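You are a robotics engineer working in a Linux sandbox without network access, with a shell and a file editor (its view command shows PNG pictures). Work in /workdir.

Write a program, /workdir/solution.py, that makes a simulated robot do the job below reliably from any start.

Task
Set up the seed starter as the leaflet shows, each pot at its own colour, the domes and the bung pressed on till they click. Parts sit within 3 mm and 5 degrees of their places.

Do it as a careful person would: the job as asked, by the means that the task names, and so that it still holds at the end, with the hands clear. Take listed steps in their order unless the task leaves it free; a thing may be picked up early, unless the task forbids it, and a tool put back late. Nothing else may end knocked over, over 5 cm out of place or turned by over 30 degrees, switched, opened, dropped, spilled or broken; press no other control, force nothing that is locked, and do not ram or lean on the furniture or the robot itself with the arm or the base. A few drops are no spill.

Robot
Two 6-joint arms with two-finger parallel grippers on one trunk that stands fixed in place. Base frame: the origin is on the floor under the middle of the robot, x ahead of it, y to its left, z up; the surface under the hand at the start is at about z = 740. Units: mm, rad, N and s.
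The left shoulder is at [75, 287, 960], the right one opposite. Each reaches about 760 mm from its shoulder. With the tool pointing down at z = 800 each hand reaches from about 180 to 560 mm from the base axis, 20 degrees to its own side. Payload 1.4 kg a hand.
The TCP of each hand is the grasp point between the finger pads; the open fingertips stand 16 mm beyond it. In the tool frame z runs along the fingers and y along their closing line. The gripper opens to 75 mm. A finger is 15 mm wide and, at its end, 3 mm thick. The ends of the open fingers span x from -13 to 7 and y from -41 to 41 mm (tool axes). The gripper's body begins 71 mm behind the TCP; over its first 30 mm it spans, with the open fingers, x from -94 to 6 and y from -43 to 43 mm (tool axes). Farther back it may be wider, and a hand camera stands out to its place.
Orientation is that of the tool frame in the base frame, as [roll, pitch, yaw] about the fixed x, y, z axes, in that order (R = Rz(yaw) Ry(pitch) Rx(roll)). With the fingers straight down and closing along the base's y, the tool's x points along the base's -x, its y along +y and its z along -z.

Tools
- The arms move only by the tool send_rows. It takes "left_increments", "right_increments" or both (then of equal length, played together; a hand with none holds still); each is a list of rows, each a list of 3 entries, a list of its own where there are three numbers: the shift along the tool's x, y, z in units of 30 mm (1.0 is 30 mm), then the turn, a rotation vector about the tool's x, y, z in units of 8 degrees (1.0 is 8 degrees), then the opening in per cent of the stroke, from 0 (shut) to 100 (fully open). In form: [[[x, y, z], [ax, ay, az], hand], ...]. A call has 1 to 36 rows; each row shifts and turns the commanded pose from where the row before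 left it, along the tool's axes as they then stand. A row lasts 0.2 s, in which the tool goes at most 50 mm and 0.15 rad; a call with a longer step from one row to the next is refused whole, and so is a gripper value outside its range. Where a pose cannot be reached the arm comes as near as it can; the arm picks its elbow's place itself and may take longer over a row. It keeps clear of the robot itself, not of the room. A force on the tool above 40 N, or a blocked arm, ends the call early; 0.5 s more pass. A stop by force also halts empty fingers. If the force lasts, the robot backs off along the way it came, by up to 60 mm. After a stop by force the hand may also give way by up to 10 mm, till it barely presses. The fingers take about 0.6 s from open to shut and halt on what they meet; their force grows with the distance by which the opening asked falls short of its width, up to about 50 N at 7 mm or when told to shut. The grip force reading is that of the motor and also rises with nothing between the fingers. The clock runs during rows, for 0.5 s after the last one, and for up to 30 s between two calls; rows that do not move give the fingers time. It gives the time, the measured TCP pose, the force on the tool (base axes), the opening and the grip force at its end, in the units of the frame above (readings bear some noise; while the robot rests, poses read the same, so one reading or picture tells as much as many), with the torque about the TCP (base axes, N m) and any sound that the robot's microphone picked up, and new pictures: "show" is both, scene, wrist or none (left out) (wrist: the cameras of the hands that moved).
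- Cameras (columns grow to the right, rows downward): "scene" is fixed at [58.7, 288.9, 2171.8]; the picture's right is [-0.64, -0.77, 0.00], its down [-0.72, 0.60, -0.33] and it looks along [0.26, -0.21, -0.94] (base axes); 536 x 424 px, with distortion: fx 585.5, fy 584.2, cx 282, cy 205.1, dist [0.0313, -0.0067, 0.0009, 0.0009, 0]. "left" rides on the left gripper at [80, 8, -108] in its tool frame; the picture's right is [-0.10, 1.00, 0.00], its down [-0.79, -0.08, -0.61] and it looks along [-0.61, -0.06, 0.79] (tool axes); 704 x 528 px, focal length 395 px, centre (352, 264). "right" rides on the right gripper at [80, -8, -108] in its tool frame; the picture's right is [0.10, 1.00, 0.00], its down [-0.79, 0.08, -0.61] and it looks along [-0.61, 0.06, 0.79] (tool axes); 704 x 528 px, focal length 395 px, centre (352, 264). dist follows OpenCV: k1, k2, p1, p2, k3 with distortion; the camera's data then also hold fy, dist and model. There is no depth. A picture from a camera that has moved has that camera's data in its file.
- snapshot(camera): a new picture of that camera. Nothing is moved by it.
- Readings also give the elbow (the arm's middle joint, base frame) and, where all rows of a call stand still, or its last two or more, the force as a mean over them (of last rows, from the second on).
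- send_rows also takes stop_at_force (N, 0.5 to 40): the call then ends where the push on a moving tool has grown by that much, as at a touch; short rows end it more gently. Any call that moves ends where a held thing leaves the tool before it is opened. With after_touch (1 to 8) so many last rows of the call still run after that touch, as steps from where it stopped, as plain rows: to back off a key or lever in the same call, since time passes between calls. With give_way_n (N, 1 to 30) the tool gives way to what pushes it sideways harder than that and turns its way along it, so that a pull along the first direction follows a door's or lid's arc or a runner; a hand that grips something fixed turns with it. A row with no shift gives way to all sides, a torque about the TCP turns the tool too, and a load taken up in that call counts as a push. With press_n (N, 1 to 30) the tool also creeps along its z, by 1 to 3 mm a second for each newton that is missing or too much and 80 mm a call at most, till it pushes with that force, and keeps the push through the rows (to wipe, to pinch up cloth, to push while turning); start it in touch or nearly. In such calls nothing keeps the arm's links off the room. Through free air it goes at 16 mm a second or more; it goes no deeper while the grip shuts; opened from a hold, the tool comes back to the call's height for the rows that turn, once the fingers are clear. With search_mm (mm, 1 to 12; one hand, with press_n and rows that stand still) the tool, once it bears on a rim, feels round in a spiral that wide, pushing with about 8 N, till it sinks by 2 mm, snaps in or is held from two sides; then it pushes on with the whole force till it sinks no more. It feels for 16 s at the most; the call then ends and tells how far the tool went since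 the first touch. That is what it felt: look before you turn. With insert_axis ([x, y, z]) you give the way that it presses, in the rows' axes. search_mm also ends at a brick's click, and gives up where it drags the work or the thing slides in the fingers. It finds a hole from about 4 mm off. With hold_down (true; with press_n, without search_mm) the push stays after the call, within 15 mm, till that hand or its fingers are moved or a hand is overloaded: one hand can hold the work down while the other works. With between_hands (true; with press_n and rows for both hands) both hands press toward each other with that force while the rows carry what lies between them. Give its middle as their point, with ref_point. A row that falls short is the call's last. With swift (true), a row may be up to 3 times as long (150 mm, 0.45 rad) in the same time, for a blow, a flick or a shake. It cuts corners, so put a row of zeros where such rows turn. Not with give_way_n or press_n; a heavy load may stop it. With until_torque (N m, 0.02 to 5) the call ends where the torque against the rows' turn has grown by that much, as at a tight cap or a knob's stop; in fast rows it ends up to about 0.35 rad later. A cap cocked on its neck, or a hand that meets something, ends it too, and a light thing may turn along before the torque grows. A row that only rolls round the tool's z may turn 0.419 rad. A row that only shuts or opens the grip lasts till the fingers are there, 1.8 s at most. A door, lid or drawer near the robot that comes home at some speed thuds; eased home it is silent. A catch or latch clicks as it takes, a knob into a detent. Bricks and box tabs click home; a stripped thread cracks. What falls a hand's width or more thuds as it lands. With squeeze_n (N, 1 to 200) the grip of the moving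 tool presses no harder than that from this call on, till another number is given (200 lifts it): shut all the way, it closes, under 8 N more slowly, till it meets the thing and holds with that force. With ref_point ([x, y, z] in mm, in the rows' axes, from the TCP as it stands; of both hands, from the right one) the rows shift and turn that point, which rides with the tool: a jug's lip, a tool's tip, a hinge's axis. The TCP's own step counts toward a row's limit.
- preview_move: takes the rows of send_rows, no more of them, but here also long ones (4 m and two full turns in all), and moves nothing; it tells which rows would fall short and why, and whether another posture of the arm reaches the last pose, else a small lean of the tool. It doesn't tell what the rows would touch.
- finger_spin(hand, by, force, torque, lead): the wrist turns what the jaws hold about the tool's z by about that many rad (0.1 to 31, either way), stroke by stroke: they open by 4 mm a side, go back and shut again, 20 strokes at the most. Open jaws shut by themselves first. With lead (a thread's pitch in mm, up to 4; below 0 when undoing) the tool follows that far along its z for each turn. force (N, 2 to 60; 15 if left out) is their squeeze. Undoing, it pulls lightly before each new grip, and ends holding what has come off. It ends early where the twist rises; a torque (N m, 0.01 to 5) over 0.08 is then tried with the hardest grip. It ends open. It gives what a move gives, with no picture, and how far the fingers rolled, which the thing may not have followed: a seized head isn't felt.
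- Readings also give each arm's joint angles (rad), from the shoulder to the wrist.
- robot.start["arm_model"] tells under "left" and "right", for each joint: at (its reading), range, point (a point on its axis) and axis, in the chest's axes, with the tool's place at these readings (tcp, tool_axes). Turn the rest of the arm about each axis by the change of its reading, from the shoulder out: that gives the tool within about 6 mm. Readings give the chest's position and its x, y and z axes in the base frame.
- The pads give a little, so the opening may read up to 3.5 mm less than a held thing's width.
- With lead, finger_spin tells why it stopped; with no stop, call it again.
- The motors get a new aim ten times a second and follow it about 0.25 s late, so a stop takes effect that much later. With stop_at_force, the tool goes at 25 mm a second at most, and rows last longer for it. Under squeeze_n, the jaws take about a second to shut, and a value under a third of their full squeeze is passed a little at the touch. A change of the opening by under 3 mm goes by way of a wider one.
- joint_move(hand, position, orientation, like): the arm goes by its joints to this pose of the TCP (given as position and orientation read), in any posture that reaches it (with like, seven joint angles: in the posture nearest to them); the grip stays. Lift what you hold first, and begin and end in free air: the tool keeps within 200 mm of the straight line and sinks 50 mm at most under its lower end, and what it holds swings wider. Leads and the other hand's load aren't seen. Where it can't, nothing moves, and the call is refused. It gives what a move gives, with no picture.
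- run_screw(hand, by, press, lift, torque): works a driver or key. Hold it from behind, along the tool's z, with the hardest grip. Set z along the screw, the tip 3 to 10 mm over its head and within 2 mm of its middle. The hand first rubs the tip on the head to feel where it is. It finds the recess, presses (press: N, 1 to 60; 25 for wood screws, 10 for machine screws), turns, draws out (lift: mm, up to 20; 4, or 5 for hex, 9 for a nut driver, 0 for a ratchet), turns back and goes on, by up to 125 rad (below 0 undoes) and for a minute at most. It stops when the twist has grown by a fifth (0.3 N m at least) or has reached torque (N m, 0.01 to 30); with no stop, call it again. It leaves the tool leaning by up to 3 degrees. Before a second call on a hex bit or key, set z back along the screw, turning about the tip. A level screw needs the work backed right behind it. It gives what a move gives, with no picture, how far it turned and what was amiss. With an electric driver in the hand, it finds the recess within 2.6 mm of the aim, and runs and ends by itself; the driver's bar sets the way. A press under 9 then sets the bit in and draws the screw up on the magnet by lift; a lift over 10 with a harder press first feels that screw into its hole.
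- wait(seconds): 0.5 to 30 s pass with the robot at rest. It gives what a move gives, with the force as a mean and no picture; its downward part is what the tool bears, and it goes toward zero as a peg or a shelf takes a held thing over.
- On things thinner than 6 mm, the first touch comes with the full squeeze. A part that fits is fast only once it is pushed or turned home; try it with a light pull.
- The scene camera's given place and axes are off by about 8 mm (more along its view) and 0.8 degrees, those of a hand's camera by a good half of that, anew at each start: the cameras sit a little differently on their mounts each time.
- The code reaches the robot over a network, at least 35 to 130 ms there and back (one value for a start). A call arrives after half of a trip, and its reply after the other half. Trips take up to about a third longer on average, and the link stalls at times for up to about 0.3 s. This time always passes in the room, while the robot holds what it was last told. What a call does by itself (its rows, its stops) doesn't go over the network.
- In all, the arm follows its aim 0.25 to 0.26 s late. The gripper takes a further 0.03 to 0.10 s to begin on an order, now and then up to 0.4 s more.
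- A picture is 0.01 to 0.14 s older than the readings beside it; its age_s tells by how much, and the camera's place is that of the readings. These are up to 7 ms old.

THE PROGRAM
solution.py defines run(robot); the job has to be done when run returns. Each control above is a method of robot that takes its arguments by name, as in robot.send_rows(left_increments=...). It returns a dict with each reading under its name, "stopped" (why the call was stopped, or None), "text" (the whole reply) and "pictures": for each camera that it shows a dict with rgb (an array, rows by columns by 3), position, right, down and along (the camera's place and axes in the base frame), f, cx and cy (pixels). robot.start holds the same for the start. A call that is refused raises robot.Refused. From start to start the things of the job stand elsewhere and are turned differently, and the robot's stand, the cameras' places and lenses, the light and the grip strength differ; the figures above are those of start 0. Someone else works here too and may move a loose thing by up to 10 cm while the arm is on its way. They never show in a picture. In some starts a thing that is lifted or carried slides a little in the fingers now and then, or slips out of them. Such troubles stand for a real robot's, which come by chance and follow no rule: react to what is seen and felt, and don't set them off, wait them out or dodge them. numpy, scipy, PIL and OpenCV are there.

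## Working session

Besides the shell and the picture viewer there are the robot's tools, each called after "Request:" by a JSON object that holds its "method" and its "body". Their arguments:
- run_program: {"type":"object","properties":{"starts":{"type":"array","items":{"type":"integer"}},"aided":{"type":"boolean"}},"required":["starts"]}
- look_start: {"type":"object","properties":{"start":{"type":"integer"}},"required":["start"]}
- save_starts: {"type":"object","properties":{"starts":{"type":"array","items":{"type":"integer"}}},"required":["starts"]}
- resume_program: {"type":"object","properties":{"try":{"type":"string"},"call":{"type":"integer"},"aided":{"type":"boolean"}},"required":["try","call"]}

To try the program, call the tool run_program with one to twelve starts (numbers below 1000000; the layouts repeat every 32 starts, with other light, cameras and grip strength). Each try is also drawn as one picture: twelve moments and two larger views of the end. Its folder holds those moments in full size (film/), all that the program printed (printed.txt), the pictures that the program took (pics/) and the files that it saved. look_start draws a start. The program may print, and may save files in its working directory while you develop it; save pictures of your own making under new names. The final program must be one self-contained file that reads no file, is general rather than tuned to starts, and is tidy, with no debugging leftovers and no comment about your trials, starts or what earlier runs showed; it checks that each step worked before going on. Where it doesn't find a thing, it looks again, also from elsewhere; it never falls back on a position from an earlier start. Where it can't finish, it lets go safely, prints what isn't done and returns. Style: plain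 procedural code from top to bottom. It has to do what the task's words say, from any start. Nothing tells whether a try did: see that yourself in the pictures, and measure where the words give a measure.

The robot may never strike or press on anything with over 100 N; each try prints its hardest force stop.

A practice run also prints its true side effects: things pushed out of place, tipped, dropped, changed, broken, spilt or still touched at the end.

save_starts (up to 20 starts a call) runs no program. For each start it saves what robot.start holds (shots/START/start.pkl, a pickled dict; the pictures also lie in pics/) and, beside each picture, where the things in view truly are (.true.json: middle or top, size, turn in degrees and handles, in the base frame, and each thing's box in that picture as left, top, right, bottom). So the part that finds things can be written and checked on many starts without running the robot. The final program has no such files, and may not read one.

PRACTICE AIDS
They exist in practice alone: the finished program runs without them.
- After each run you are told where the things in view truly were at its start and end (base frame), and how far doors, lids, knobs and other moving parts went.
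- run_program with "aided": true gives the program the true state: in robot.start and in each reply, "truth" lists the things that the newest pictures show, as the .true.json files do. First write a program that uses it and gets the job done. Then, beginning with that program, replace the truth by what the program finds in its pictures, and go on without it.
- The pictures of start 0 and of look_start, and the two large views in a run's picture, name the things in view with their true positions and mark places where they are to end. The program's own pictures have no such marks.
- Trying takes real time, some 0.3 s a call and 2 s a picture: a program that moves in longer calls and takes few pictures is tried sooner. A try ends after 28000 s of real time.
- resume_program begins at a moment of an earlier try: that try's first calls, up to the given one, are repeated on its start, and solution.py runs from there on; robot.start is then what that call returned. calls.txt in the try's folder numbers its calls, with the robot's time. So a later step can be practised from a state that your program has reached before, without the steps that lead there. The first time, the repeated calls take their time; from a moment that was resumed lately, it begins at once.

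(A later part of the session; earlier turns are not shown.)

View /tmp/end44_left.png

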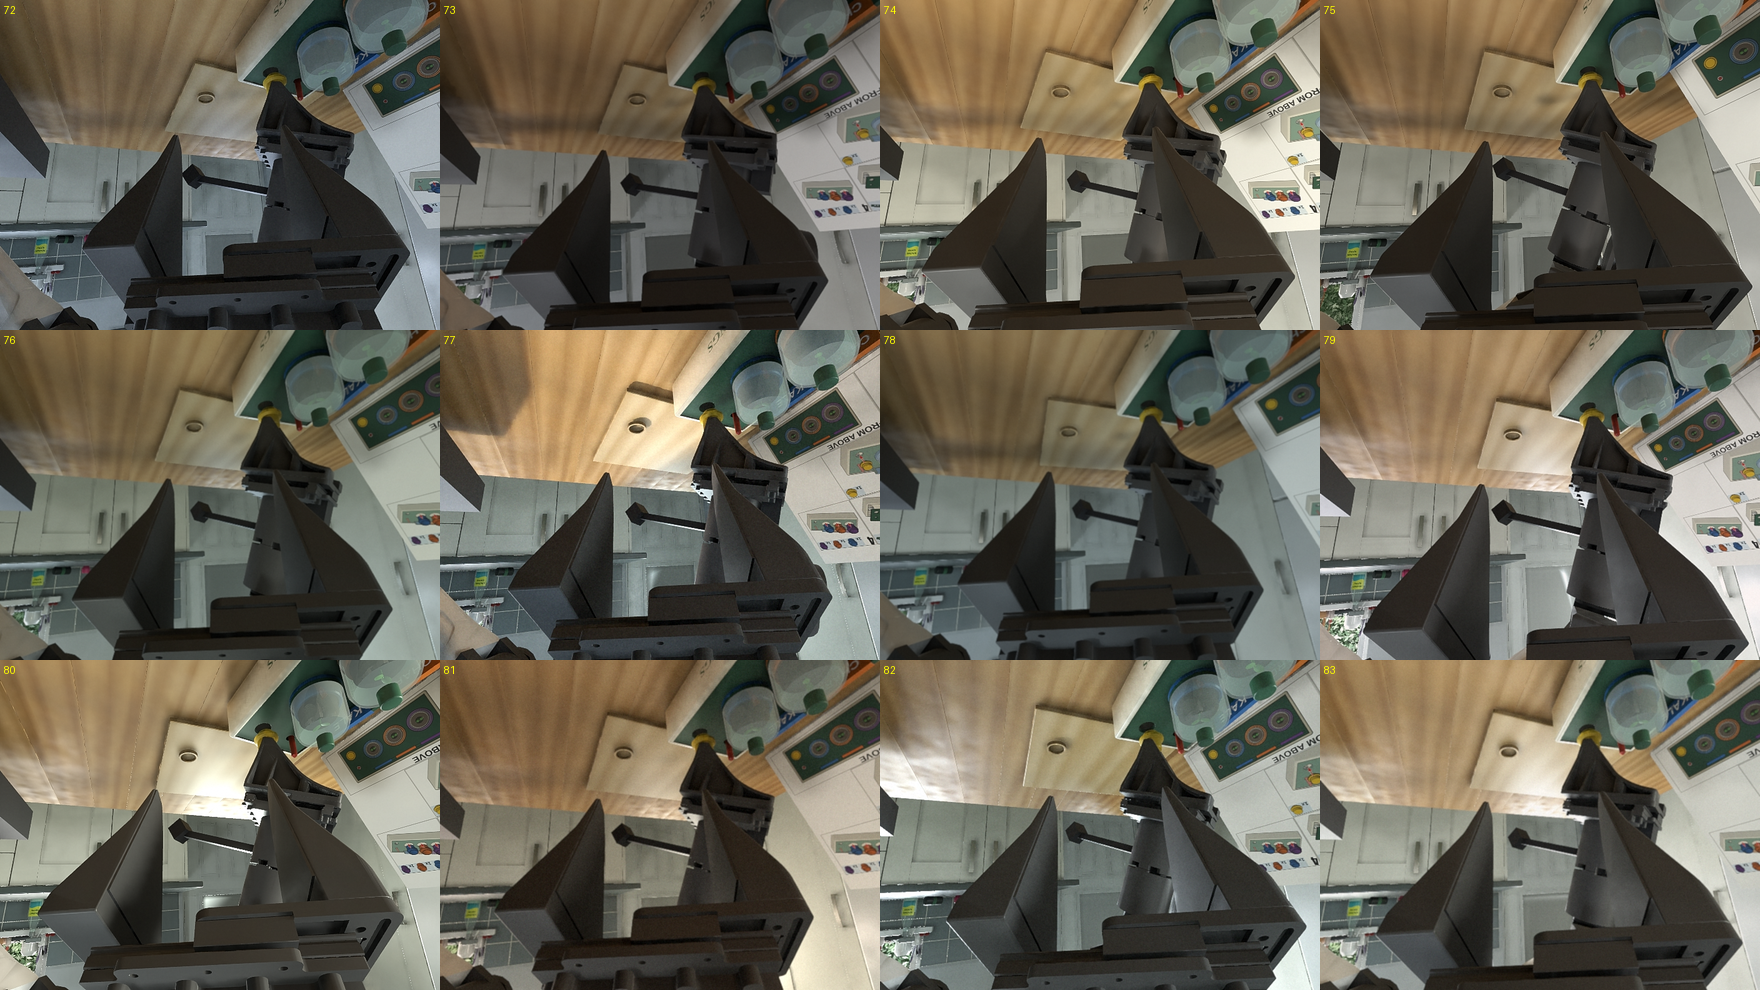

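View /tmp/end44_scene.png

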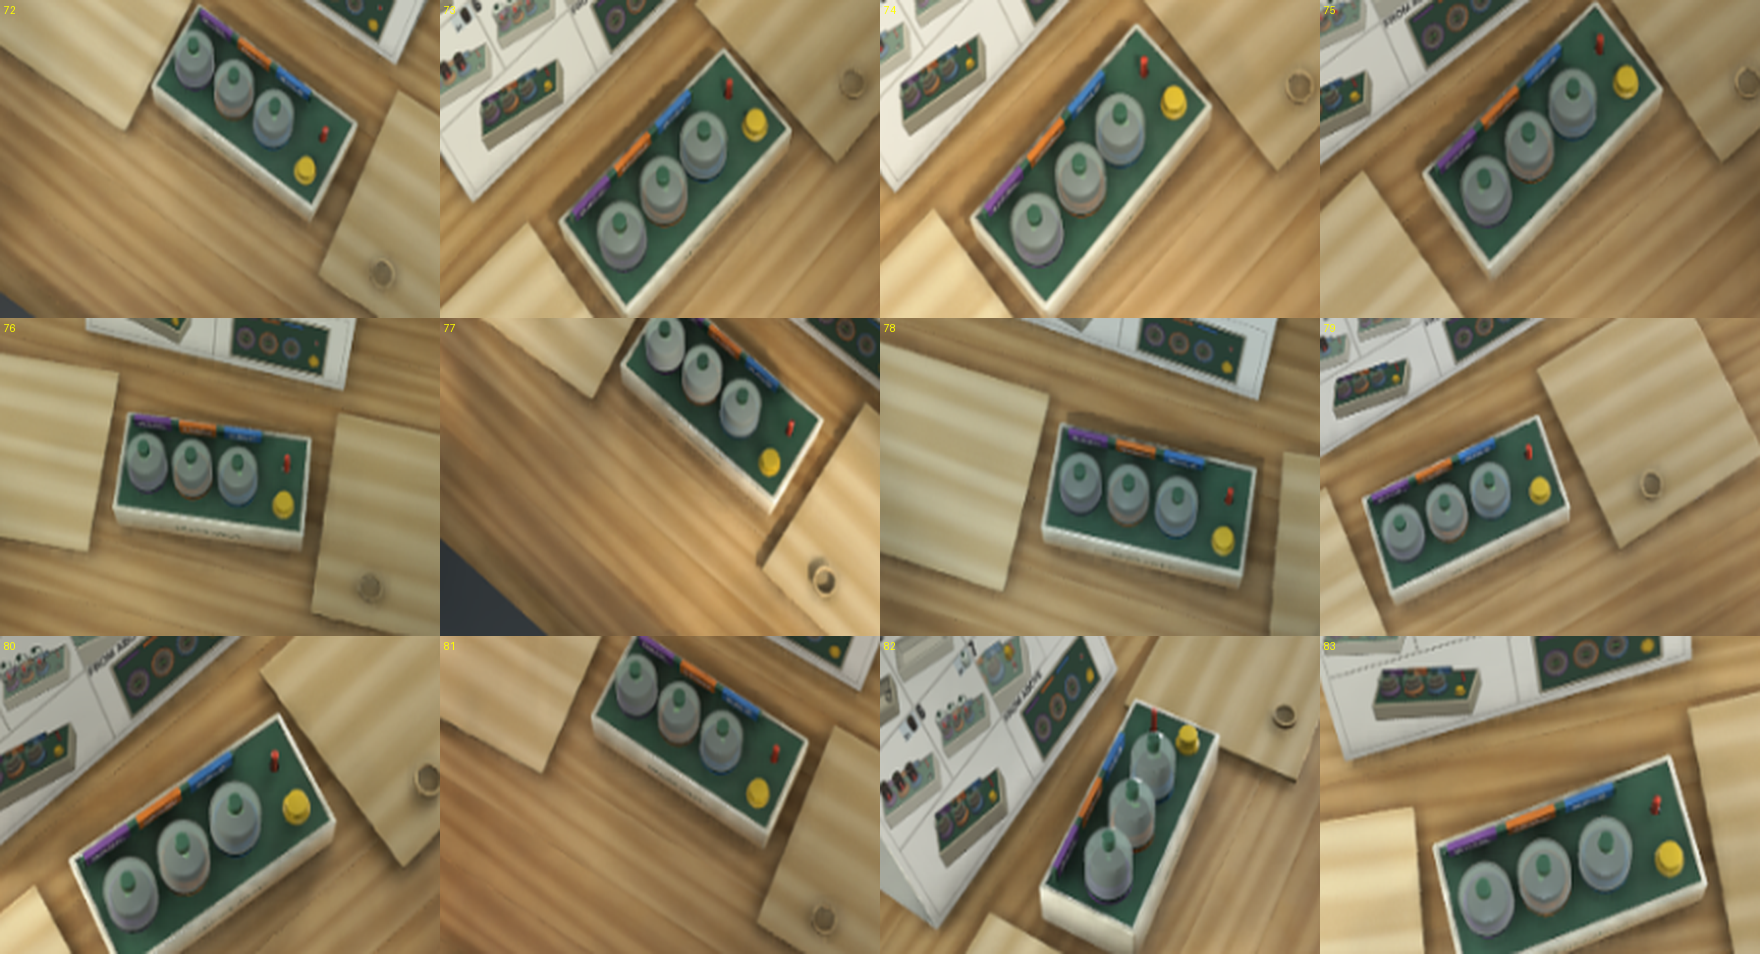

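```bash
cd /workdir && cat > /tmp/mosr.py <<'EOF'
import glob
from PIL import Image, ImageDraw
tiles=[]
for s,idx in ((72,(0,3,4,5)),(73,(0,3,4,5)),(78,(0,7,8,9))):
    F=sorted(glob.glob(f'runs/044_start{s}/film/*.png'))
    for i in idx:
        im=Image.open(F[i]).convert('RGB').resize((480,380),Image.LANCZOS)
        ImageDraw.Draw(im).text((4,4),f'{s} '+F[i].split('/')[-1],fill=(255,255,0)); tiles.append(im)
M=Image.new('RGB',(480*4,380*3))
for i,t in enumerate(tiles): M.paste(t,(480*(i%4),380*(i//4)))
M.save('/tmp/retry44.png')
EOF
python3 /tmp/mosr.py
```

```text
(no output)
```

View /tmp/retry44.png

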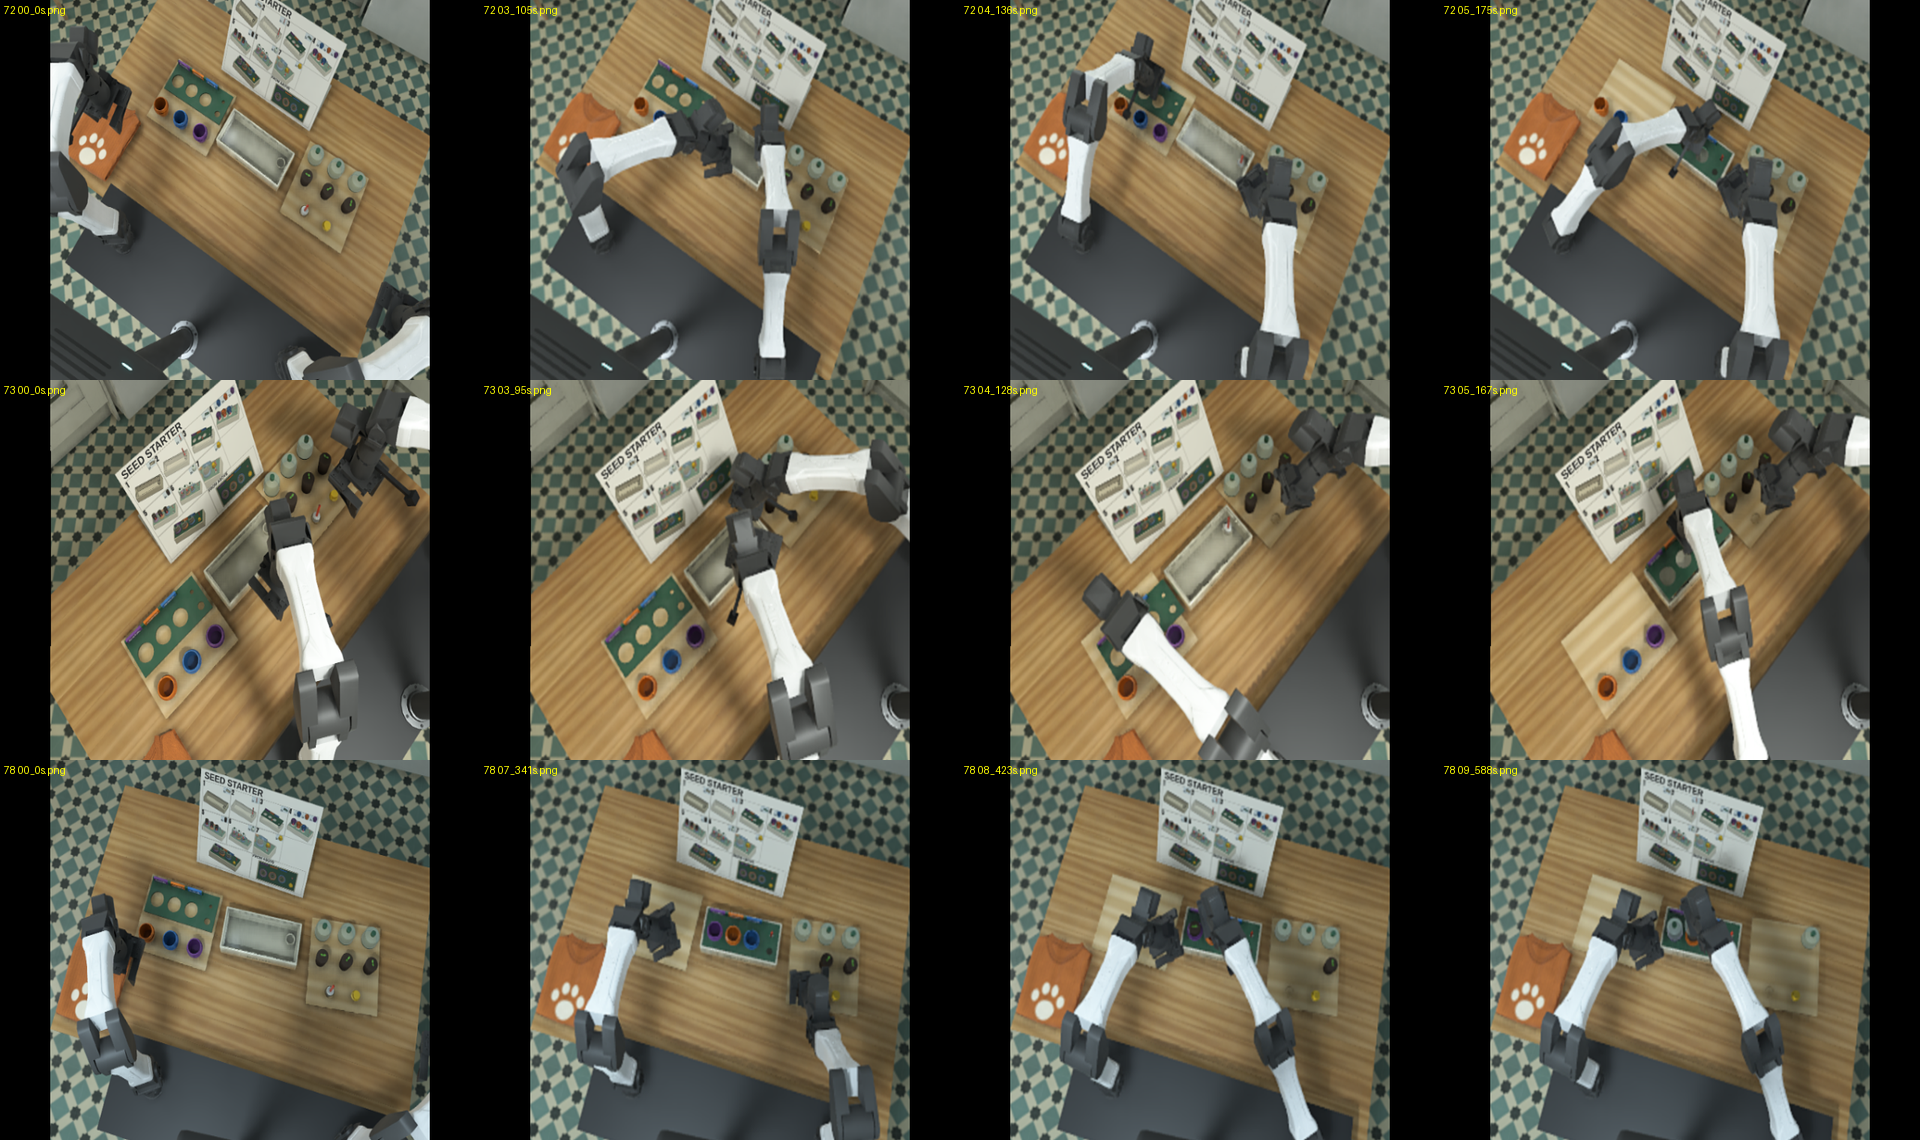

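Request:
{"method": "run_program", "body": {"starts": [84,85,86,87,88,89,90,91,92,93,94,95]}}

```text
start 84: the program ran to its end; ended at 774 s after 396 calls; force stops 0; side effects: none; picture: runs/045_start84/film.png
truly, at the start (base frame, mm): seed starter trough middle [548.0, 59.0, 768.0], turned -89.0 degrees; water level float middle [450.0, -185.0, 787.0], turned -90.0 degrees; seed starter deck middle [571.0, 358.0, 762.0], turned -91.0 degrees; purple starter pot middle [445.0, 271.0, 772.0], turned -91.0 degrees; compost block middle [535.0, -145.0, 782.0], turned -90.0 degrees; orange starter pot middle [449.0, 451.0, 772.0], turned -91.0 degrees; compost block middle [535.0, -230.0, 782.0], turned -40.0 degrees; blue starter pot middle [447.0, 361.0, 772.0], turned -91.0 degrees; compost block middle [535.0, -315.0, 782.0], turned 10.0 degrees; seedling dome middle [623.0, -145.0, 780.0], turned -90.0 degrees; seedling dome middle [623.0, -230.0, 780.0], turned -90.0 degrees; seedling dome middle [623.0, -315.0, 780.0], turned -90.0 degrees; filler bung middle [450.0, -275.0, 761.0], turned -90.0 degrees; orange t-shirt middle [271.0, 611.0, 751.0], its own corners (two of the hem, then the upper outer ends) [[390.0, 635.0, 753.0], [388.0, 570.0, 749.0], [302.0, 541.0, 749.0], [303.0, 684.0, 751.0]], the middle of its top edge [396.0, 614.0, 748.0], 27% lying open; seed pot board middle [519.0, 359.0, 744.0], turned -91.0 degrees; seed dome board middle [535.0, -230.0, 747.0], turned -90.0 degrees
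truly, at the end (base frame, mm): seed starter trough middle [548.0, 59.0, 768.0], turned -89.0 degrees; water level float middle [569.0, -46.0, 787.0], turned -80.0 degrees; seed starter deck middle [547.0, 58.0, 802.0], turned -89.0 degrees; purple starter pot middle [538.0, 154.0, 788.0], turned -128.0 degrees; compost block middle [538.0, 153.0, 802.0], turned -61.0 degrees; orange starter pot middle [540.0, 87.0, 788.0], turned -146.0 degrees; compost block middle [540.0, 86.0, 802.0], turned -11.0 degrees; blue starter pot middle [540.0, 22.0, 788.0], turned -127.0 degrees; compost block middle [541.0, 21.0, 802.0], turned 53.0 degrees; seedling dome middle [538.0, 154.0, 830.0], turned -60.0 degrees; seedling dome middle [540.0, 87.0, 830.0], turned -59.0 degrees; seedling dome middle [540.0, 22.0, 830.0], turned -55.0 degrees; filler bung middle [521.0, -47.0, 799.0], turned -46.0 degrees; orange t-shirt middle [271.0, 611.0, 751.0], its own corners (two of the hem, then the upper outer ends) [[390.0, 635.0, 753.0], [388.0, 570.0, 749.0], [302.0, 541.0, 749.0], [303.0, 684.0, 751.0]], the middle of its top edge [396.0, 614.0, 748.0], 27% lying open; seed pot board middle [519.0, 359.0, 744.0], turned -91.0 degrees; seed dome board middle [535.0, -230.0, 747.0], turned -90.0 degrees
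Trying again: the blue is not where it was.
The seed starter is set up.

start 85: the program ran to its end; ended at 758 s after 401 calls; force stops 0; side effects: none; picture: runs/045_start85/film.png
truly, at the start (base frame, mm): seed starter trough middle [552.0, 67.0, 768.0], turned -88.0 degrees; water level float middle [450.0, -185.0, 787.0], turned -90.0 degrees; seed starter deck middle [583.0, 365.0, 762.0], turned -90.0 degrees; purple starter pot middle [459.0, 274.0, 772.0], turned -90.0 degrees; compost block middle [535.0, -145.0, 782.0], turned -90.0 degrees; orange starter pot middle [459.0, 454.0, 772.0], turned -90.0 degrees; compost block middle [535.0, -230.0, 782.0], turned -40.0 degrees; blue starter pot middle [459.0, 364.0, 772.0], turned -90.0 degrees; compost block middle [535.0, -315.0, 782.0], turned 10.0 degrees; seedling dome middle [623.0, -145.0, 780.0], turned -90.0 degrees; seedling dome middle [623.0, -230.0, 780.0], turned -90.0 degrees; seedling dome middle [623.0, -315.0, 780.0], turned -90.0 degrees; filler bung middle [450.0, -275.0, 761.0], turned -90.0 degrees; seed pot board middle [531.0, 365.0, 744.0], turned -90.0 degrees; seed dome board middle [535.0, -230.0, 747.0], turned -90.0 degrees
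truly, at the end (base frame, mm): seed starter trough middle [552.0, 67.0, 768.0], turned -88.0 degrees; water level float middle [576.0, -38.0, 787.0], turned -79.0 degrees; seed starter deck middle [552.0, 66.0, 802.0], turned -88.0 degrees; purple starter pot middle [541.0, 160.0, 788.0], turned -128.0 degrees; compost block middle [539.0, 159.0, 802.0], turned -67.0 degrees; orange starter pot middle [542.0, 94.0, 788.0], turned -144.0 degrees; compost block middle [542.0, 96.0, 802.0], turned -20.0 degrees; blue starter pot middle [546.0, 29.0, 788.0], turned -129.0 degrees; compost block middle [546.0, 29.0, 802.0], turned 45.0 degrees; seedling dome middle [541.0, 160.0, 830.0], turned -59.0 degrees; seedling dome middle [542.0, 94.0, 830.0], turned -59.0 degrees; seedling dome middle [546.0, 29.0, 830.0], turned -53.0 degrees; filler bung middle [528.0, -39.0, 799.0], turned -49.0 degrees; orange t-shirt middle [271.0, 611.0, 751.0], its own corners (two of the hem, then the upper outer ends) [[390.0, 635.0, 753.0], [388.0, 570.0, 749.0], [302.0, 541.0, 749.0], [303.0, 684.0, 751.0]], the middle of its top edge [396.0, 614.0, 748.0], 27% lying open; seed pot board middle [531.0, 365.0, 744.0], turned -90.0 degrees; seed dome board middle [535.0, -230.0, 747.0], turned -90.0 degrees
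The seed starter is set up.

start 86: the program ran to its end; ended at 727 s after 387 calls; force stops 0; side effects: none; picture: runs/045_start86/film.png
truly, at the start (base frame, mm): seed starter trough middle [528.0, 58.0, 768.0], turned -87.0 degrees; water level float middle [441.0, -191.0, 787.0], turned -87.0 degrees; seed starter deck middle [593.0, 372.0, 762.0], turned -93.0 degrees; purple starter pot middle [464.0, 289.0, 772.0], turned -93.0 degrees; compost block middle [524.0, -147.0, 782.0], turned -87.0 degrees; orange starter pot middle [474.0, 469.0, 772.0], turned -93.0 degrees; compost block middle [528.0, -232.0, 782.0], turned -37.0 degrees; blue starter pot middle [469.0, 379.0, 772.0], turned -93.0 degrees; compost block middle [532.0, -317.0, 782.0], turned 13.0 degrees; seedling dome middle [612.0, -143.0, 780.0], turned -87.0 degrees; seedling dome middle [616.0, -227.0, 780.0], turned -87.0 degrees; seedling dome middle [620.0, -312.0, 780.0], turned -87.0 degrees; filler bung middle [445.0, -281.0, 761.0], turned -87.0 degrees; orange t-shirt middle [271.0, 611.0, 751.0], its own corners (two of the hem, then the upper outer ends) [[390.0, 635.0, 753.0], [388.0, 570.0, 749.0], [302.0, 541.0, 749.0], [303.0, 684.0, 751.0]], the middle of its top edge [396.0, 614.0, 748.0], 27% lying open; seed pot board middle [541.0, 375.0, 744.0], turned -93.0 degrees
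truly, at the end (base frame, mm): seed starter trough middle [528.0, 58.0, 768.0], turned -87.0 degrees; water level float middle [555.0, -46.0, 787.0], turned -67.0 degrees; seed starter deck middle [528.0, 57.0, 802.0], turned -87.0 degrees; purple starter pot middle [514.0, 152.0, 788.0], turned -137.0 degrees; compost block middle [515.0, 153.0, 802.0], turned -66.0 degrees; orange starter pot middle [517.0, 85.0, 788.0], turned -137.0 degrees; compost block middle [518.0, 84.0, 802.0], turned 4.0 degrees; blue starter pot middle [521.0, 19.0, 788.0], turned -137.0 degrees; compost block middle [521.0, 19.0, 802.0], turned 48.0 degrees; seedling dome middle [514.0, 152.0, 830.0], turned -60.0 degrees; seedling dome middle [517.0, 85.0, 830.0], turned -53.0 degrees; seedling dome middle [521.0, 19.0, 830.0], turned -52.0 degrees; filler bung middle [506.0, -50.0, 799.0], turned -43.0 degrees; orange t-shirt middle [271.0, 611.0, 751.0], its own corners (two of the hem, then the upper outer ends) [[390.0, 635.0, 753.0], [388.0, 570.0, 749.0], [302.0, 541.0, 749.0], [303.0, 684.0, 751.0]], the middle of its top edge [396.0, 614.0, 748.0], 27% lying open; seed pot board middle [541.0, 375.0, 744.0], turned -93.0 degrees; seed dome board middle [528.0, -232.0, 747.0], turned -87.0 degrees
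The seed starter is set up.

start 87: the program ran to its end; ended at 756 s after 406 calls; force stops 0; side effects: none; picture: runs/045_start87/film.png
truly, at the start (base frame, mm): seed starter trough middle [531.0, 53.0, 768.0], turned -94.0 degrees; water level float middle [448.0, -189.0, 787.0], turned -94.0 degrees; seed starter deck middle [595.0, 384.0, 762.0], turned -86.0 degrees; purple starter pot middle [478.0, 286.0, 772.0], turned -86.0 degrees; compost block middle [535.0, -154.0, 782.0], turned -94.0 degrees; orange starter pot middle [466.0, 466.0, 772.0], turned -86.0 degrees; compost block middle [530.0, -239.0, 782.0], turned -44.0 degrees; blue starter pot middle [472.0, 376.0, 772.0], turned -86.0 degrees; compost block middle [525.0, -324.0, 782.0], turned 6.0 degrees; seedling dome middle [623.0, -160.0, 780.0], turned -94.0 degrees; seedling dome middle [618.0, -245.0, 780.0], turned -94.0 degrees; seedling dome middle [612.0, -330.0, 780.0], turned -94.0 degrees; filler bung middle [442.0, -279.0, 761.0], turned -94.0 degrees; orange t-shirt middle [271.0, 611.0, 751.0], its own corners (two of the hem, then the upper outer ends) [[390.0, 635.0, 753.0], [388.0, 570.0, 749.0], [302.0, 541.0, 749.0], [303.0, 684.0, 751.0]], the middle of its top edge [396.0, 614.0, 748.0], 27% lying open; seed pot board middle [544.0, 381.0, 744.0], turned -86.0 degrees; seed dome board middle [530.0, -239.0, 747.0], turned -94.0 degrees
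truly, at the end (base frame, mm): seed starter trough middle [531.0, 53.0, 768.0], turned -94.0 degrees; water level float middle [545.0, -53.0, 787.0], turned -82.0 degrees; seed starter deck middle [531.0, 54.0, 802.0], turned -94.0 degrees; purple starter pot middle [530.0, 149.0, 788.0], turned -139.0 degrees; compost block middle [531.0, 149.0, 802.0], turned -79.0 degrees; orange starter pot middle [525.0, 84.0, 788.0], turned -142.0 degrees; compost block middle [526.0, 84.0, 802.0], turned -20.0 degrees; blue starter pot middle [521.0, 18.0, 788.0], turned -130.0 degrees; compost block middle [520.0, 19.0, 802.0], turned 45.0 degrees; seedling dome middle [530.0, 149.0, 830.0], turned -65.0 degrees; seedling dome middle [525.0, 84.0, 830.0], turned -70.0 degrees; seedling dome middle [521.0, 18.0, 830.0], turned -56.0 degrees; filler bung middle [496.0, -49.0, 799.0], turned -50.0 degrees; orange t-shirt middle [271.0, 611.0, 751.0], its own corners (two of the hem, then the upper outer ends) [[390.0, 635.0, 753.0], [388.0, 570.0, 749.0], [302.0, 541.0, 749.0], [303.0, 684.0, 751.0]], the middle of its top edge [396.0, 614.0, 748.0], 27% lying open; seed pot board middle [544.0, 381.0, 744.0], turned -86.0 degrees; seed dome board middle [530.0, -239.0, 747.0], turned -94.0 degrees
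Trying again: the dome is not where it was.
The seed starter is set up.

start 88: the program ran to its end; ended at 740 s after 380 calls; force stops 0; side effects: none; picture: runs/045_start88/film.png
truly, at the start (base frame, mm): seed starter trough middle [533.0, 66.0, 768.0], turned -93.0 degrees; water level float middle [450.0, -185.0, 787.0], turned -90.0 degrees; seed starter deck middle [588.0, 374.0, 762.0], turned -90.0 degrees; purple starter pot middle [463.0, 285.0, 772.0], turned -90.0 degrees; compost block middle [535.0, -145.0, 782.0], turned -90.0 degrees; orange starter pot middle [464.0, 465.0, 772.0], turned -90.0 degrees; compost block middle [535.0, -230.0, 782.0], turned -40.0 degrees; blue starter pot middle [464.0, 375.0, 772.0], turned -90.0 degrees; compost block middle [535.0, -315.0, 782.0], turned 10.0 degrees; seedling dome middle [623.0, -145.0, 780.0], turned -90.0 degrees; seedling dome middle [623.0, -230.0, 780.0], turned -90.0 degrees; seedling dome middle [623.0, -315.0, 780.0], turned -90.0 degrees; filler bung middle [450.0, -275.0, 761.0], turned -90.0 degrees; seed pot board middle [536.0, 374.0, 744.0], turned -90.0 degrees; seed dome board middle [535.0, -230.0, 747.0], turned -90.0 degrees
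truly, at the end (base frame, mm): seed starter trough middle [533.0, 66.0, 768.0], turned -93.0 degrees; water level float middle [548.0, -40.0, 787.0], turned -80.0 degrees; seed starter deck middle [532.0, 66.0, 802.0], turned -93.0 degrees; purple starter pot middle [527.0, 161.0, 788.0], turned -138.0 degrees; compost block middle [526.0, 162.0, 802.0], turned -72.0 degrees; orange starter pot middle [524.0, 96.0, 788.0], turned -143.0 degrees; compost block middle [523.0, 95.0, 802.0], turned -18.0 degrees; blue starter pot middle [522.0, 30.0, 788.0], turned -133.0 degrees; compost block middle [522.0, 30.0, 802.0], turned 48.0 degrees; seedling dome middle [527.0, 161.0, 830.0], turned -60.0 degrees; seedling dome middle [524.0, 96.0, 830.0], turned -54.0 degrees; seedling dome middle [522.0, 30.0, 830.0], turned -52.0 degrees; filler bung middle [498.0, -37.0, 799.0], turned -50.0 degrees; orange t-shirt middle [271.0, 611.0, 751.0], its own corners (two of the hem, then the upper outer ends) [[390.0, 635.0, 753.0], [388.0, 570.0, 749.0], [302.0, 541.0, 749.0], [303.0, 684.0, 751.0]], the middle of its top edge [396.0, 614.0, 748.0], 27% lying open; seed pot board middle [536.0, 374.0, 744.0], turned -90.0 degrees; seed dome board middle [535.0, -230.0, 747.0], turned -90.0 degrees
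The seed starter is set up.

start 89: the program ran to its end; ended at 755 s after 414 calls; force stops 0; side effects: none; picture: runs/045_start89/film.png
truly, at the start (base frame, mm): seed starter trough middle [534.0, 52.0, 768.0], turned -91.0 degrees; water level float middle [445.0, -193.0, 787.0], turned -92.0 degrees; seed starter deck middle [560.0, 350.0, 762.0], turned -92.0 degrees; purple starter pot middle [433.0, 265.0, 772.0], turned -92.0 degrees; compost block middle [531.0, -156.0, 782.0], turned -92.0 degrees; orange starter pot middle [440.0, 445.0, 772.0], turned -92.0 degrees; compost block middle [528.0, -241.0, 782.0], turned -42.0 degrees; blue starter pot middle [437.0, 355.0, 772.0], turned -92.0 degrees; compost block middle [525.0, -326.0, 782.0], turned 8.0 degrees; seedling dome middle [619.0, -159.0, 780.0], turned -92.0 degrees; seedling dome middle [616.0, -244.0, 780.0], turned -92.0 degrees; seedling dome middle [613.0, -329.0, 780.0], turned -92.0 degrees; filler bung middle [442.0, -283.0, 761.0], turned -92.0 degrees; seed dome board middle [528.0, -241.0, 747.0], turned -92.0 degrees; seed pot board middle [509.0, 352.0, 744.0], turned -92.0 degrees
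truly, at the end (base frame, mm): seed starter trough middle [534.0, 52.0, 768.0], turned -91.0 degrees; water level float middle [553.0, -54.0, 787.0], turned -72.0 degrees; seed starter deck middle [535.0, 51.0, 802.0], turned -91.0 degrees; purple starter pot middle [528.0, 146.0, 788.0], turned -129.0 degrees; compost block middle [527.0, 146.0, 802.0], turned -64.0 degrees; orange starter pot middle [526.0, 80.0, 788.0], turned -141.0 degrees; compost block middle [526.0, 80.0, 802.0], turned -16.0 degrees; blue starter pot middle [526.0, 14.0, 788.0], turned -130.0 degrees; compost block middle [525.0, 15.0, 802.0], turned 47.0 degrees; seedling dome middle [528.0, 146.0, 830.0], turned -62.0 degrees; seedling dome middle [526.0, 80.0, 830.0], turned -54.0 degrees; seedling dome middle [526.0, 14.0, 830.0], turned -54.0 degrees; filler bung middle [505.0, -54.0, 799.0], turned -38.0 degrees; seed pot board middle [509.0, 352.0, 744.0], turned -92.0 degrees; seed dome board middle [528.0, -241.0, 747.0], turned -92.0 degrees
Trying again: the bung is not where it was.
The seed starter is set up.

start 90: the program ran to its end; ended at 747 s after 400 calls; force stops 0; side effects: none; picture: runs/045_start90/film.png
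truly, at the start (base frame, mm): seed starter trough middle [521.0, 52.0, 768.0], turned -89.0 degrees; water level float middle [450.0, -185.0, 787.0], turned -90.0 degrees; seed starter deck middle [563.0, 365.0, 762.0], turned -90.0 degrees; purple starter pot middle [439.0, 274.0, 772.0], turned -90.0 degrees; compost block middle [535.0, -145.0, 782.0], turned -90.0 degrees; orange starter pot middle [438.0, 454.0, 772.0], turned -90.0 degrees; compost block middle [535.0, -230.0, 782.0], turned -40.0 degrees; blue starter pot middle [439.0, 364.0, 772.0], turned -90.0 degrees; compost block middle [535.0, -315.0, 782.0], turned 10.0 degrees; seedling dome middle [623.0, -145.0, 780.0], turned -90.0 degrees; seedling dome middle [623.0, -230.0, 780.0], turned -90.0 degrees; seedling dome middle [623.0, -315.0, 780.0], turned -90.0 degrees; filler bung middle [450.0, -275.0, 761.0], turned -90.0 degrees; orange t-shirt middle [271.0, 611.0, 751.0], its own corners (two of the hem, then the upper outer ends) [[390.0, 635.0, 753.0], [388.0, 570.0, 749.0], [302.0, 541.0, 749.0], [303.0, 684.0, 751.0]], the middle of its top edge [396.0, 614.0, 748.0], 27% lying open; seed pot board middle [511.0, 364.0, 744.0], turned -90.0 degrees; seed dome board middle [535.0, -230.0, 747.0], turned -90.0 degrees
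truly, at the end (base frame, mm): seed starter trough middle [521.0, 52.0, 768.0], turned -89.0 degrees; water level float middle [542.0, -52.0, 787.0], turned -71.0 degrees; seed starter deck middle [520.0, 52.0, 802.0], turned -89.0 degrees; purple starter pot middle [510.0, 147.0, 788.0], turned -129.0 degrees; compost block middle [509.0, 147.0, 802.0], turned -65.0 degrees; orange starter pot middle [512.0, 81.0, 788.0], turned -146.0 degrees; compost block middle [512.0, 80.0, 802.0], turned -20.0 degrees; blue starter pot middle [513.0, 15.0, 788.0], turned -133.0 degrees; compost block middle [514.0, 15.0, 802.0], turned 45.0 degrees; seedling dome middle [510.0, 147.0, 830.0], turned -60.0 degrees; seedling dome middle [512.0, 81.0, 830.0], turned -56.0 degrees; seedling dome middle [513.0, 15.0, 830.0], turned -53.0 degrees; filler bung middle [493.0, -53.0, 799.0], turned -38.0 degrees; orange t-shirt middle [271.0, 611.0, 751.0], its own corners (two of the hem, then the upper outer ends) [[390.0, 635.0, 753.0], [388.0, 570.0, 749.0], [302.0, 541.0, 749.0], [303.0, 684.0, 751.0]], the middle of its top edge [396.0, 614.0, 748.0], 27% lying open; seed pot board middle [511.0, 364.0, 744.0], turned -90.0 degrees; seed dome board middle [535.0, -230.0, 747.0], turned -90.0 degrees
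The seed starter is set up.

start 91: the program ran to its end; ended at 790 s after 423 calls; force stops 0; side effects: none; picture: runs/045_start91/film.png
truly, at the start (base frame, mm): seed starter trough middle [525.0, 52.0, 768.0], turned -90.0 degrees; water level float middle [437.0, -189.0, 787.0], turned -90.0 degrees; seed starter deck middle [586.0, 369.0, 762.0], turned -89.0 degrees; purple starter pot middle [463.0, 277.0, 772.0], turned -89.0 degrees; compost block middle [522.0, -149.0, 782.0], turned -90.0 degrees; orange starter pot middle [461.0, 457.0, 772.0], turned -89.0 degrees; compost block middle [522.0, -234.0, 782.0], turned -40.0 degrees; blue starter pot middle [462.0, 367.0, 772.0], turned -89.0 degrees; compost block middle [521.0, -319.0, 782.0], turned 10.0 degrees; seedling dome middle [610.0, -150.0, 780.0], turned -90.0 degrees; seedling dome middle [610.0, -235.0, 780.0], turned -90.0 degrees; seedling dome middle [609.0, -320.0, 780.0], turned -90.0 degrees; filler bung middle [436.0, -279.0, 761.0], turned -90.0 degrees; seed pot board middle [534.0, 368.0, 744.0], turned -89.0 degrees; seed dome board middle [522.0, -234.0, 747.0], turned -90.0 degrees
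truly, at the end (base frame, mm): seed starter trough middle [525.0, 52.0, 768.0], turned -90.0 degrees; water level float middle [545.0, -53.0, 787.0], turned -79.0 degrees; seed starter deck middle [525.0, 51.0, 802.0], turned -90.0 degrees; purple starter pot middle [518.0, 146.0, 788.0], turned -130.0 degrees; compost block middle [518.0, 146.0, 802.0], turned -68.0 degrees; orange starter pot middle [518.0, 81.0, 788.0], turned -145.0 degrees; compost block middle [518.0, 80.0, 802.0], turned -16.0 degrees; blue starter pot middle [517.0, 15.0, 788.0], turned -133.0 degrees; compost block middle [517.0, 16.0, 802.0], turned 47.0 degrees; seedling dome middle [518.0, 146.0, 830.0], turned -60.0 degrees; seedling dome middle [518.0, 81.0, 830.0], turned -57.0 degrees; seedling dome middle [517.0, 15.0, 830.0], turned -59.0 degrees; filler bung middle [497.0, -54.0, 799.0], turned -50.0 degrees; orange t-shirt middle [271.0, 611.0, 751.0], its own corners (two of the hem, then the upper outer ends) [[390.0, 635.0, 753.0], [388.0, 570.0, 749.0], [302.0, 541.0, 749.0], [303.0, 684.0, 751.0]], the middle of its top edge [396.0, 614.0, 748.0], 27% lying open; seed pot board middle [534.0, 368.0, 744.0], turned -89.0 degrees; seed dome board middle [522.0, -234.0, 747.0], turned -90.0 degrees
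Trying again: the bung is not where it was.
The seed starter is set up.

start 92: the program ran to its end; ended at 733 s after 396 calls; force stops 0; side effects: none; picture: runs/045_start92/film.png
truly, at the start (base frame, mm): seed starter trough middle [521.0, 53.0, 768.0], turned -92.0 degrees; water level float middle [450.0, -185.0, 787.0], turned -90.0 degrees; seed starter deck middle [590.0, 366.0, 762.0], turned -94.0 degrees; purple starter pot middle [460.0, 284.0, 772.0], turned -94.0 degrees; compost block middle [535.0, -145.0, 782.0], turned -90.0 degrees; orange starter pot middle [472.0, 463.0, 772.0], turned -94.0 degrees; compost block middle [535.0, -230.0, 782.0], turned -40.0 degrees; blue starter pot middle [466.0, 374.0, 772.0], turned -94.0 degrees; compost block middle [535.0, -315.0, 782.0], turned 10.0 degrees; seedling dome middle [623.0, -145.0, 780.0], turned -90.0 degrees; seedling dome middle [623.0, -230.0, 780.0], turned -90.0 degrees; seedling dome middle [623.0, -315.0, 780.0], turned -90.0 degrees; filler bung middle [450.0, -275.0, 761.0], turned -90.0 degrees; seed pot board middle [538.0, 369.0, 744.0], turned -94.0 degrees
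truly, at the end (base frame, mm): seed starter trough middle [521.0, 53.0, 768.0], turned -92.0 degrees; water level float middle [538.0, -53.0, 787.0], turned -69.0 degrees; seed starter deck middle [522.0, 52.0, 802.0], turned -92.0 degrees; purple starter pot middle [517.0, 148.0, 788.0], turned -136.0 degrees; compost block middle [517.0, 148.0, 802.0], turned -66.0 degrees; orange starter pot middle [515.0, 82.0, 788.0], turned -157.0 degrees; compost block middle [516.0, 83.0, 802.0], turned -25.0 degrees; blue starter pot middle [513.0, 15.0, 788.0], turned -138.0 degrees; compost block middle [512.0, 15.0, 802.0], turned 49.0 degrees; seedling dome middle [517.0, 148.0, 830.0], turned -61.0 degrees; seedling dome middle [515.0, 82.0, 830.0], turned -62.0 degrees; seedling dome middle [513.0, 15.0, 830.0], turned -54.0 degrees; filler bung middle [491.0, -52.0, 799.0], turned -38.0 degrees; orange t-shirt middle [271.0, 611.0, 751.0], its own corners (two of the hem, then the upper outer ends) [[390.0, 635.0, 753.0], [388.0, 570.0, 749.0], [302.0, 541.0, 749.0], [303.0, 684.0, 751.0]], the middle of its top edge [396.0, 614.0, 748.0], 27% lying open; seed pot board middle [538.0, 369.0, 744.0], turned -94.0 degrees; seed dome board middle [535.0, -230.0, 747.0], turned -90.0 degrees
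The seed starter is set up.

start 93: the program ran to its end; ended at 779 s after 407 calls; force stops 0; side effects: none; picture: runs/045_start93/film.png
truly, at the start (base frame, mm): seed starter trough middle [547.0, 60.0, 768.0], turned -91.0 degrees; water level float middle [450.0, -185.0, 787.0], turned -90.0 degrees; seed starter deck middle [584.0, 377.0, 762.0], turned -88.0 degrees; purple starter pot middle [464.0, 282.0, 772.0], turned -88.0 degrees; compost block middle [535.0, -145.0, 782.0], turned -90.0 degrees; orange starter pot middle [456.0, 462.0, 772.0], turned -88.0 degrees; compost block middle [535.0, -230.0, 782.0], turned -40.0 degrees; blue starter pot middle [460.0, 372.0, 772.0], turned -88.0 degrees; compost block middle [535.0, -315.0, 782.0], turned 10.0 degrees; seedling dome middle [623.0, -145.0, 780.0], turned -90.0 degrees; seedling dome middle [623.0, -230.0, 780.0], turned -90.0 degrees; seedling dome middle [623.0, -315.0, 780.0], turned -90.0 degrees; filler bung middle [450.0, -275.0, 761.0], turned -90.0 degrees; seed dome board middle [535.0, -230.0, 747.0], turned -90.0 degrees
truly, at the end (base frame, mm): seed starter trough middle [547.0, 60.0, 768.0], turned -91.0 degrees; water level float middle [564.0, -45.0, 787.0], turned -80.0 degrees; seed starter deck middle [546.0, 60.0, 802.0], turned -91.0 degrees; purple starter pot middle [541.0, 155.0, 788.0], turned -127.0 degrees; compost block middle [541.0, 155.0, 802.0], turned -45.0 degrees; orange starter pot middle [539.0, 88.0, 788.0], turned -142.0 degrees; compost block middle [538.0, 88.0, 802.0], turned -13.0 degrees; blue starter pot middle [537.0, 23.0, 788.0], turned -131.0 degrees; compost block middle [536.0, 24.0, 802.0], turned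 50.0 degrees; seedling dome middle [541.0, 155.0, 830.0], turned -61.0 degrees; seedling dome middle [539.0, 88.0, 830.0], turned -58.0 degrees; seedling dome middle [537.0, 23.0, 830.0], turned -55.0 degrees; filler bung middle [516.0, -45.0, 799.0], turned -37.0 degrees; orange t-shirt middle [271.0, 611.0, 751.0], its own corners (two of the hem, then the upper outer ends) [[390.0, 635.0, 753.0], [388.0, 570.0, 749.0], [302.0, 541.0, 749.0], [303.0, 684.0, 751.0]], the middle of its top edge [396.0, 614.0, 748.0], 27% lying open; seed pot board middle [532.0, 375.0, 744.0], turned -88.0 degrees; seed dome board middle [535.0, -230.0, 747.0], turned -90.0 degrees
Trying again: the purple is not where it was.
Trying again: the block is not down in its seat.
The seed starter is set up.

start 94: the program ran to its end; ended at 771 s after 403 calls; force stops 0; side effects: none; picture: runs/045_start94/film.png
truly, at the start (base frame, mm): seed starter trough middle [549.0, 59.0, 768.0], turned -96.0 degrees; water level float middle [450.0, -185.0, 787.0], turned -90.0 degrees; seed starter deck middle [572.0, 371.0, 762.0], turned -91.0 degrees; purple starter pot middle [447.0, 283.0, 772.0], turned -91.0 degrees; compost block middle [535.0, -145.0, 782.0], turned -90.0 degrees; orange starter pot middle [450.0, 463.0, 772.0], turned -91.0 degrees; compost block middle [535.0, -230.0, 782.0], turned -40.0 degrees; blue starter pot middle [448.0, 373.0, 772.0], turned -91.0 degrees; compost block middle [535.0, -315.0, 782.0], turned 10.0 degrees; seedling dome middle [623.0, -145.0, 780.0], turned -90.0 degrees; seedling dome middle [623.0, -230.0, 780.0], turned -90.0 degrees; seedling dome middle [623.0, -315.0, 780.0], turned -90.0 degrees;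 filler bung middle [450.0, -275.0, 761.0], turned -90.0 degrees; seed pot board middle [520.0, 372.0, 744.0], turned -91.0 degrees
truly, at the end (base frame, mm): seed starter trough middle [549.0, 59.0, 768.0], turned -96.0 degrees; water level float middle [559.0, -48.0, 787.0], turned -80.0 degrees; seed starter deck middle [550.0, 59.0, 802.0], turned -96.0 degrees; purple starter pot middle [551.0, 154.0, 788.0], turned -105.0 degrees; compost block middle [551.0, 155.0, 802.0], turned -72.0 degrees; orange starter pot middle [545.0, 88.0, 788.0], turned -152.0 degrees; compost block middle [544.0, 89.0, 802.0], turned -19.0 degrees; blue starter pot middle [538.0, 23.0, 788.0], turned -140.0 degrees; compost block middle [538.0, 24.0, 802.0], turned 41.0 degrees; seedling dome middle [551.0, 154.0, 830.0], turned -62.0 degrees; seedling dome middle [545.0, 88.0, 830.0], turned -58.0 degrees; seedling dome middle [538.0, 23.0, 830.0], turned -53.0 degrees; filler bung middle [511.0, -43.0, 799.0], turned -48.0 degrees; seed pot board middle [520.0, 372.0, 744.0], turned -91.0 degrees; seed dome board middle [535.0, -230.0, 747.0], turned -90.0 degrees
The seed starter is set up.

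start 95: the program ran to its end; ended at 754 s after 384 calls; force stops 0; side effects: none; picture: runs/045_start95/film.png
truly, at the start (base frame, mm): seed starter trough middle [532.0, 62.0, 768.0], turned -84.0 degrees; water level float middle [446.0, -194.0, 787.0], turned -87.0 degrees; seed starter deck middle [584.0, 375.0, 762.0], turned -90.0 degrees; purple starter pot middle [460.0, 285.0, 772.0], turned -90.0 degrees; compost block middle [529.0, -149.0, 782.0], turned -87.0 degrees; orange starter pot middle [460.0, 465.0, 772.0], turned -90.0 degrees; compost block middle [533.0, -234.0, 782.0], turned -37.0 degrees; blue starter pot middle [460.0, 375.0, 772.0], turned -90.0 degrees; compost block middle [537.0, -319.0, 782.0], turned 13.0 degrees; seedling dome middle [617.0, -145.0, 780.0], turned -87.0 degrees; seedling dome middle [621.0, -230.0, 780.0], turned -87.0 degrees; seedling dome middle [625.0, -315.0, 780.0], turned -87.0 degrees; filler bung middle [450.0, -284.0, 761.0], turned -87.0 degrees; seed dome board middle [533.0, -234.0, 747.0], turned -87.0 degrees; seed pot board middle [532.0, 375.0, 744.0], turned -90.0 degrees
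truly, at the end (base frame, mm): seed starter trough middle [532.0, 62.0, 768.0], turned -84.0 degrees; water level float middle [561.0, -40.0, 787.0], turned -66.0 degrees; seed starter deck middle [531.0, 63.0, 802.0], turned -84.0 degrees; purple starter pot middle [514.0, 158.0, 788.0], turned -132.0 degrees; compost block middle [515.0, 158.0, 802.0], turned -61.0 degrees; orange starter pot middle [521.0, 92.0, 788.0], turned -137.0 degrees; compost block middle [520.0, 91.0, 802.0], turned -6.0 degrees; blue starter pot middle [526.0, 26.0, 788.0], turned -133.0 degrees; compost block middle [526.0, 25.0, 802.0], turned 28.0 degrees; seedling dome middle [514.0, 158.0, 830.0], turned -58.0 degrees; seedling dome middle [521.0, 92.0, 830.0], turned -54.0 degrees; seedling dome middle [526.0, 26.0, 830.0], turned -48.0 degrees; filler bung middle [514.0, -44.0, 799.0], turned -42.0 degrees; orange t-shirt middle [271.0, 611.0, 751.0], its own corners (two of the hem, then the upper outer ends) [[390.0, 635.0, 753.0], [388.0, 570.0, 749.0], [302.0, 541.0, 749.0], [303.0, 684.0, 751.0]], the middle of its top edge [396.0, 614.0, 748.0], 27% lying open; seed pot board middle [532.0, 375.0, 744.0], turned -90.0 degrees; seed dome board middle [533.0, -234.0, 747.0], turned -87.0 degrees
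The seed starter is set up.
```

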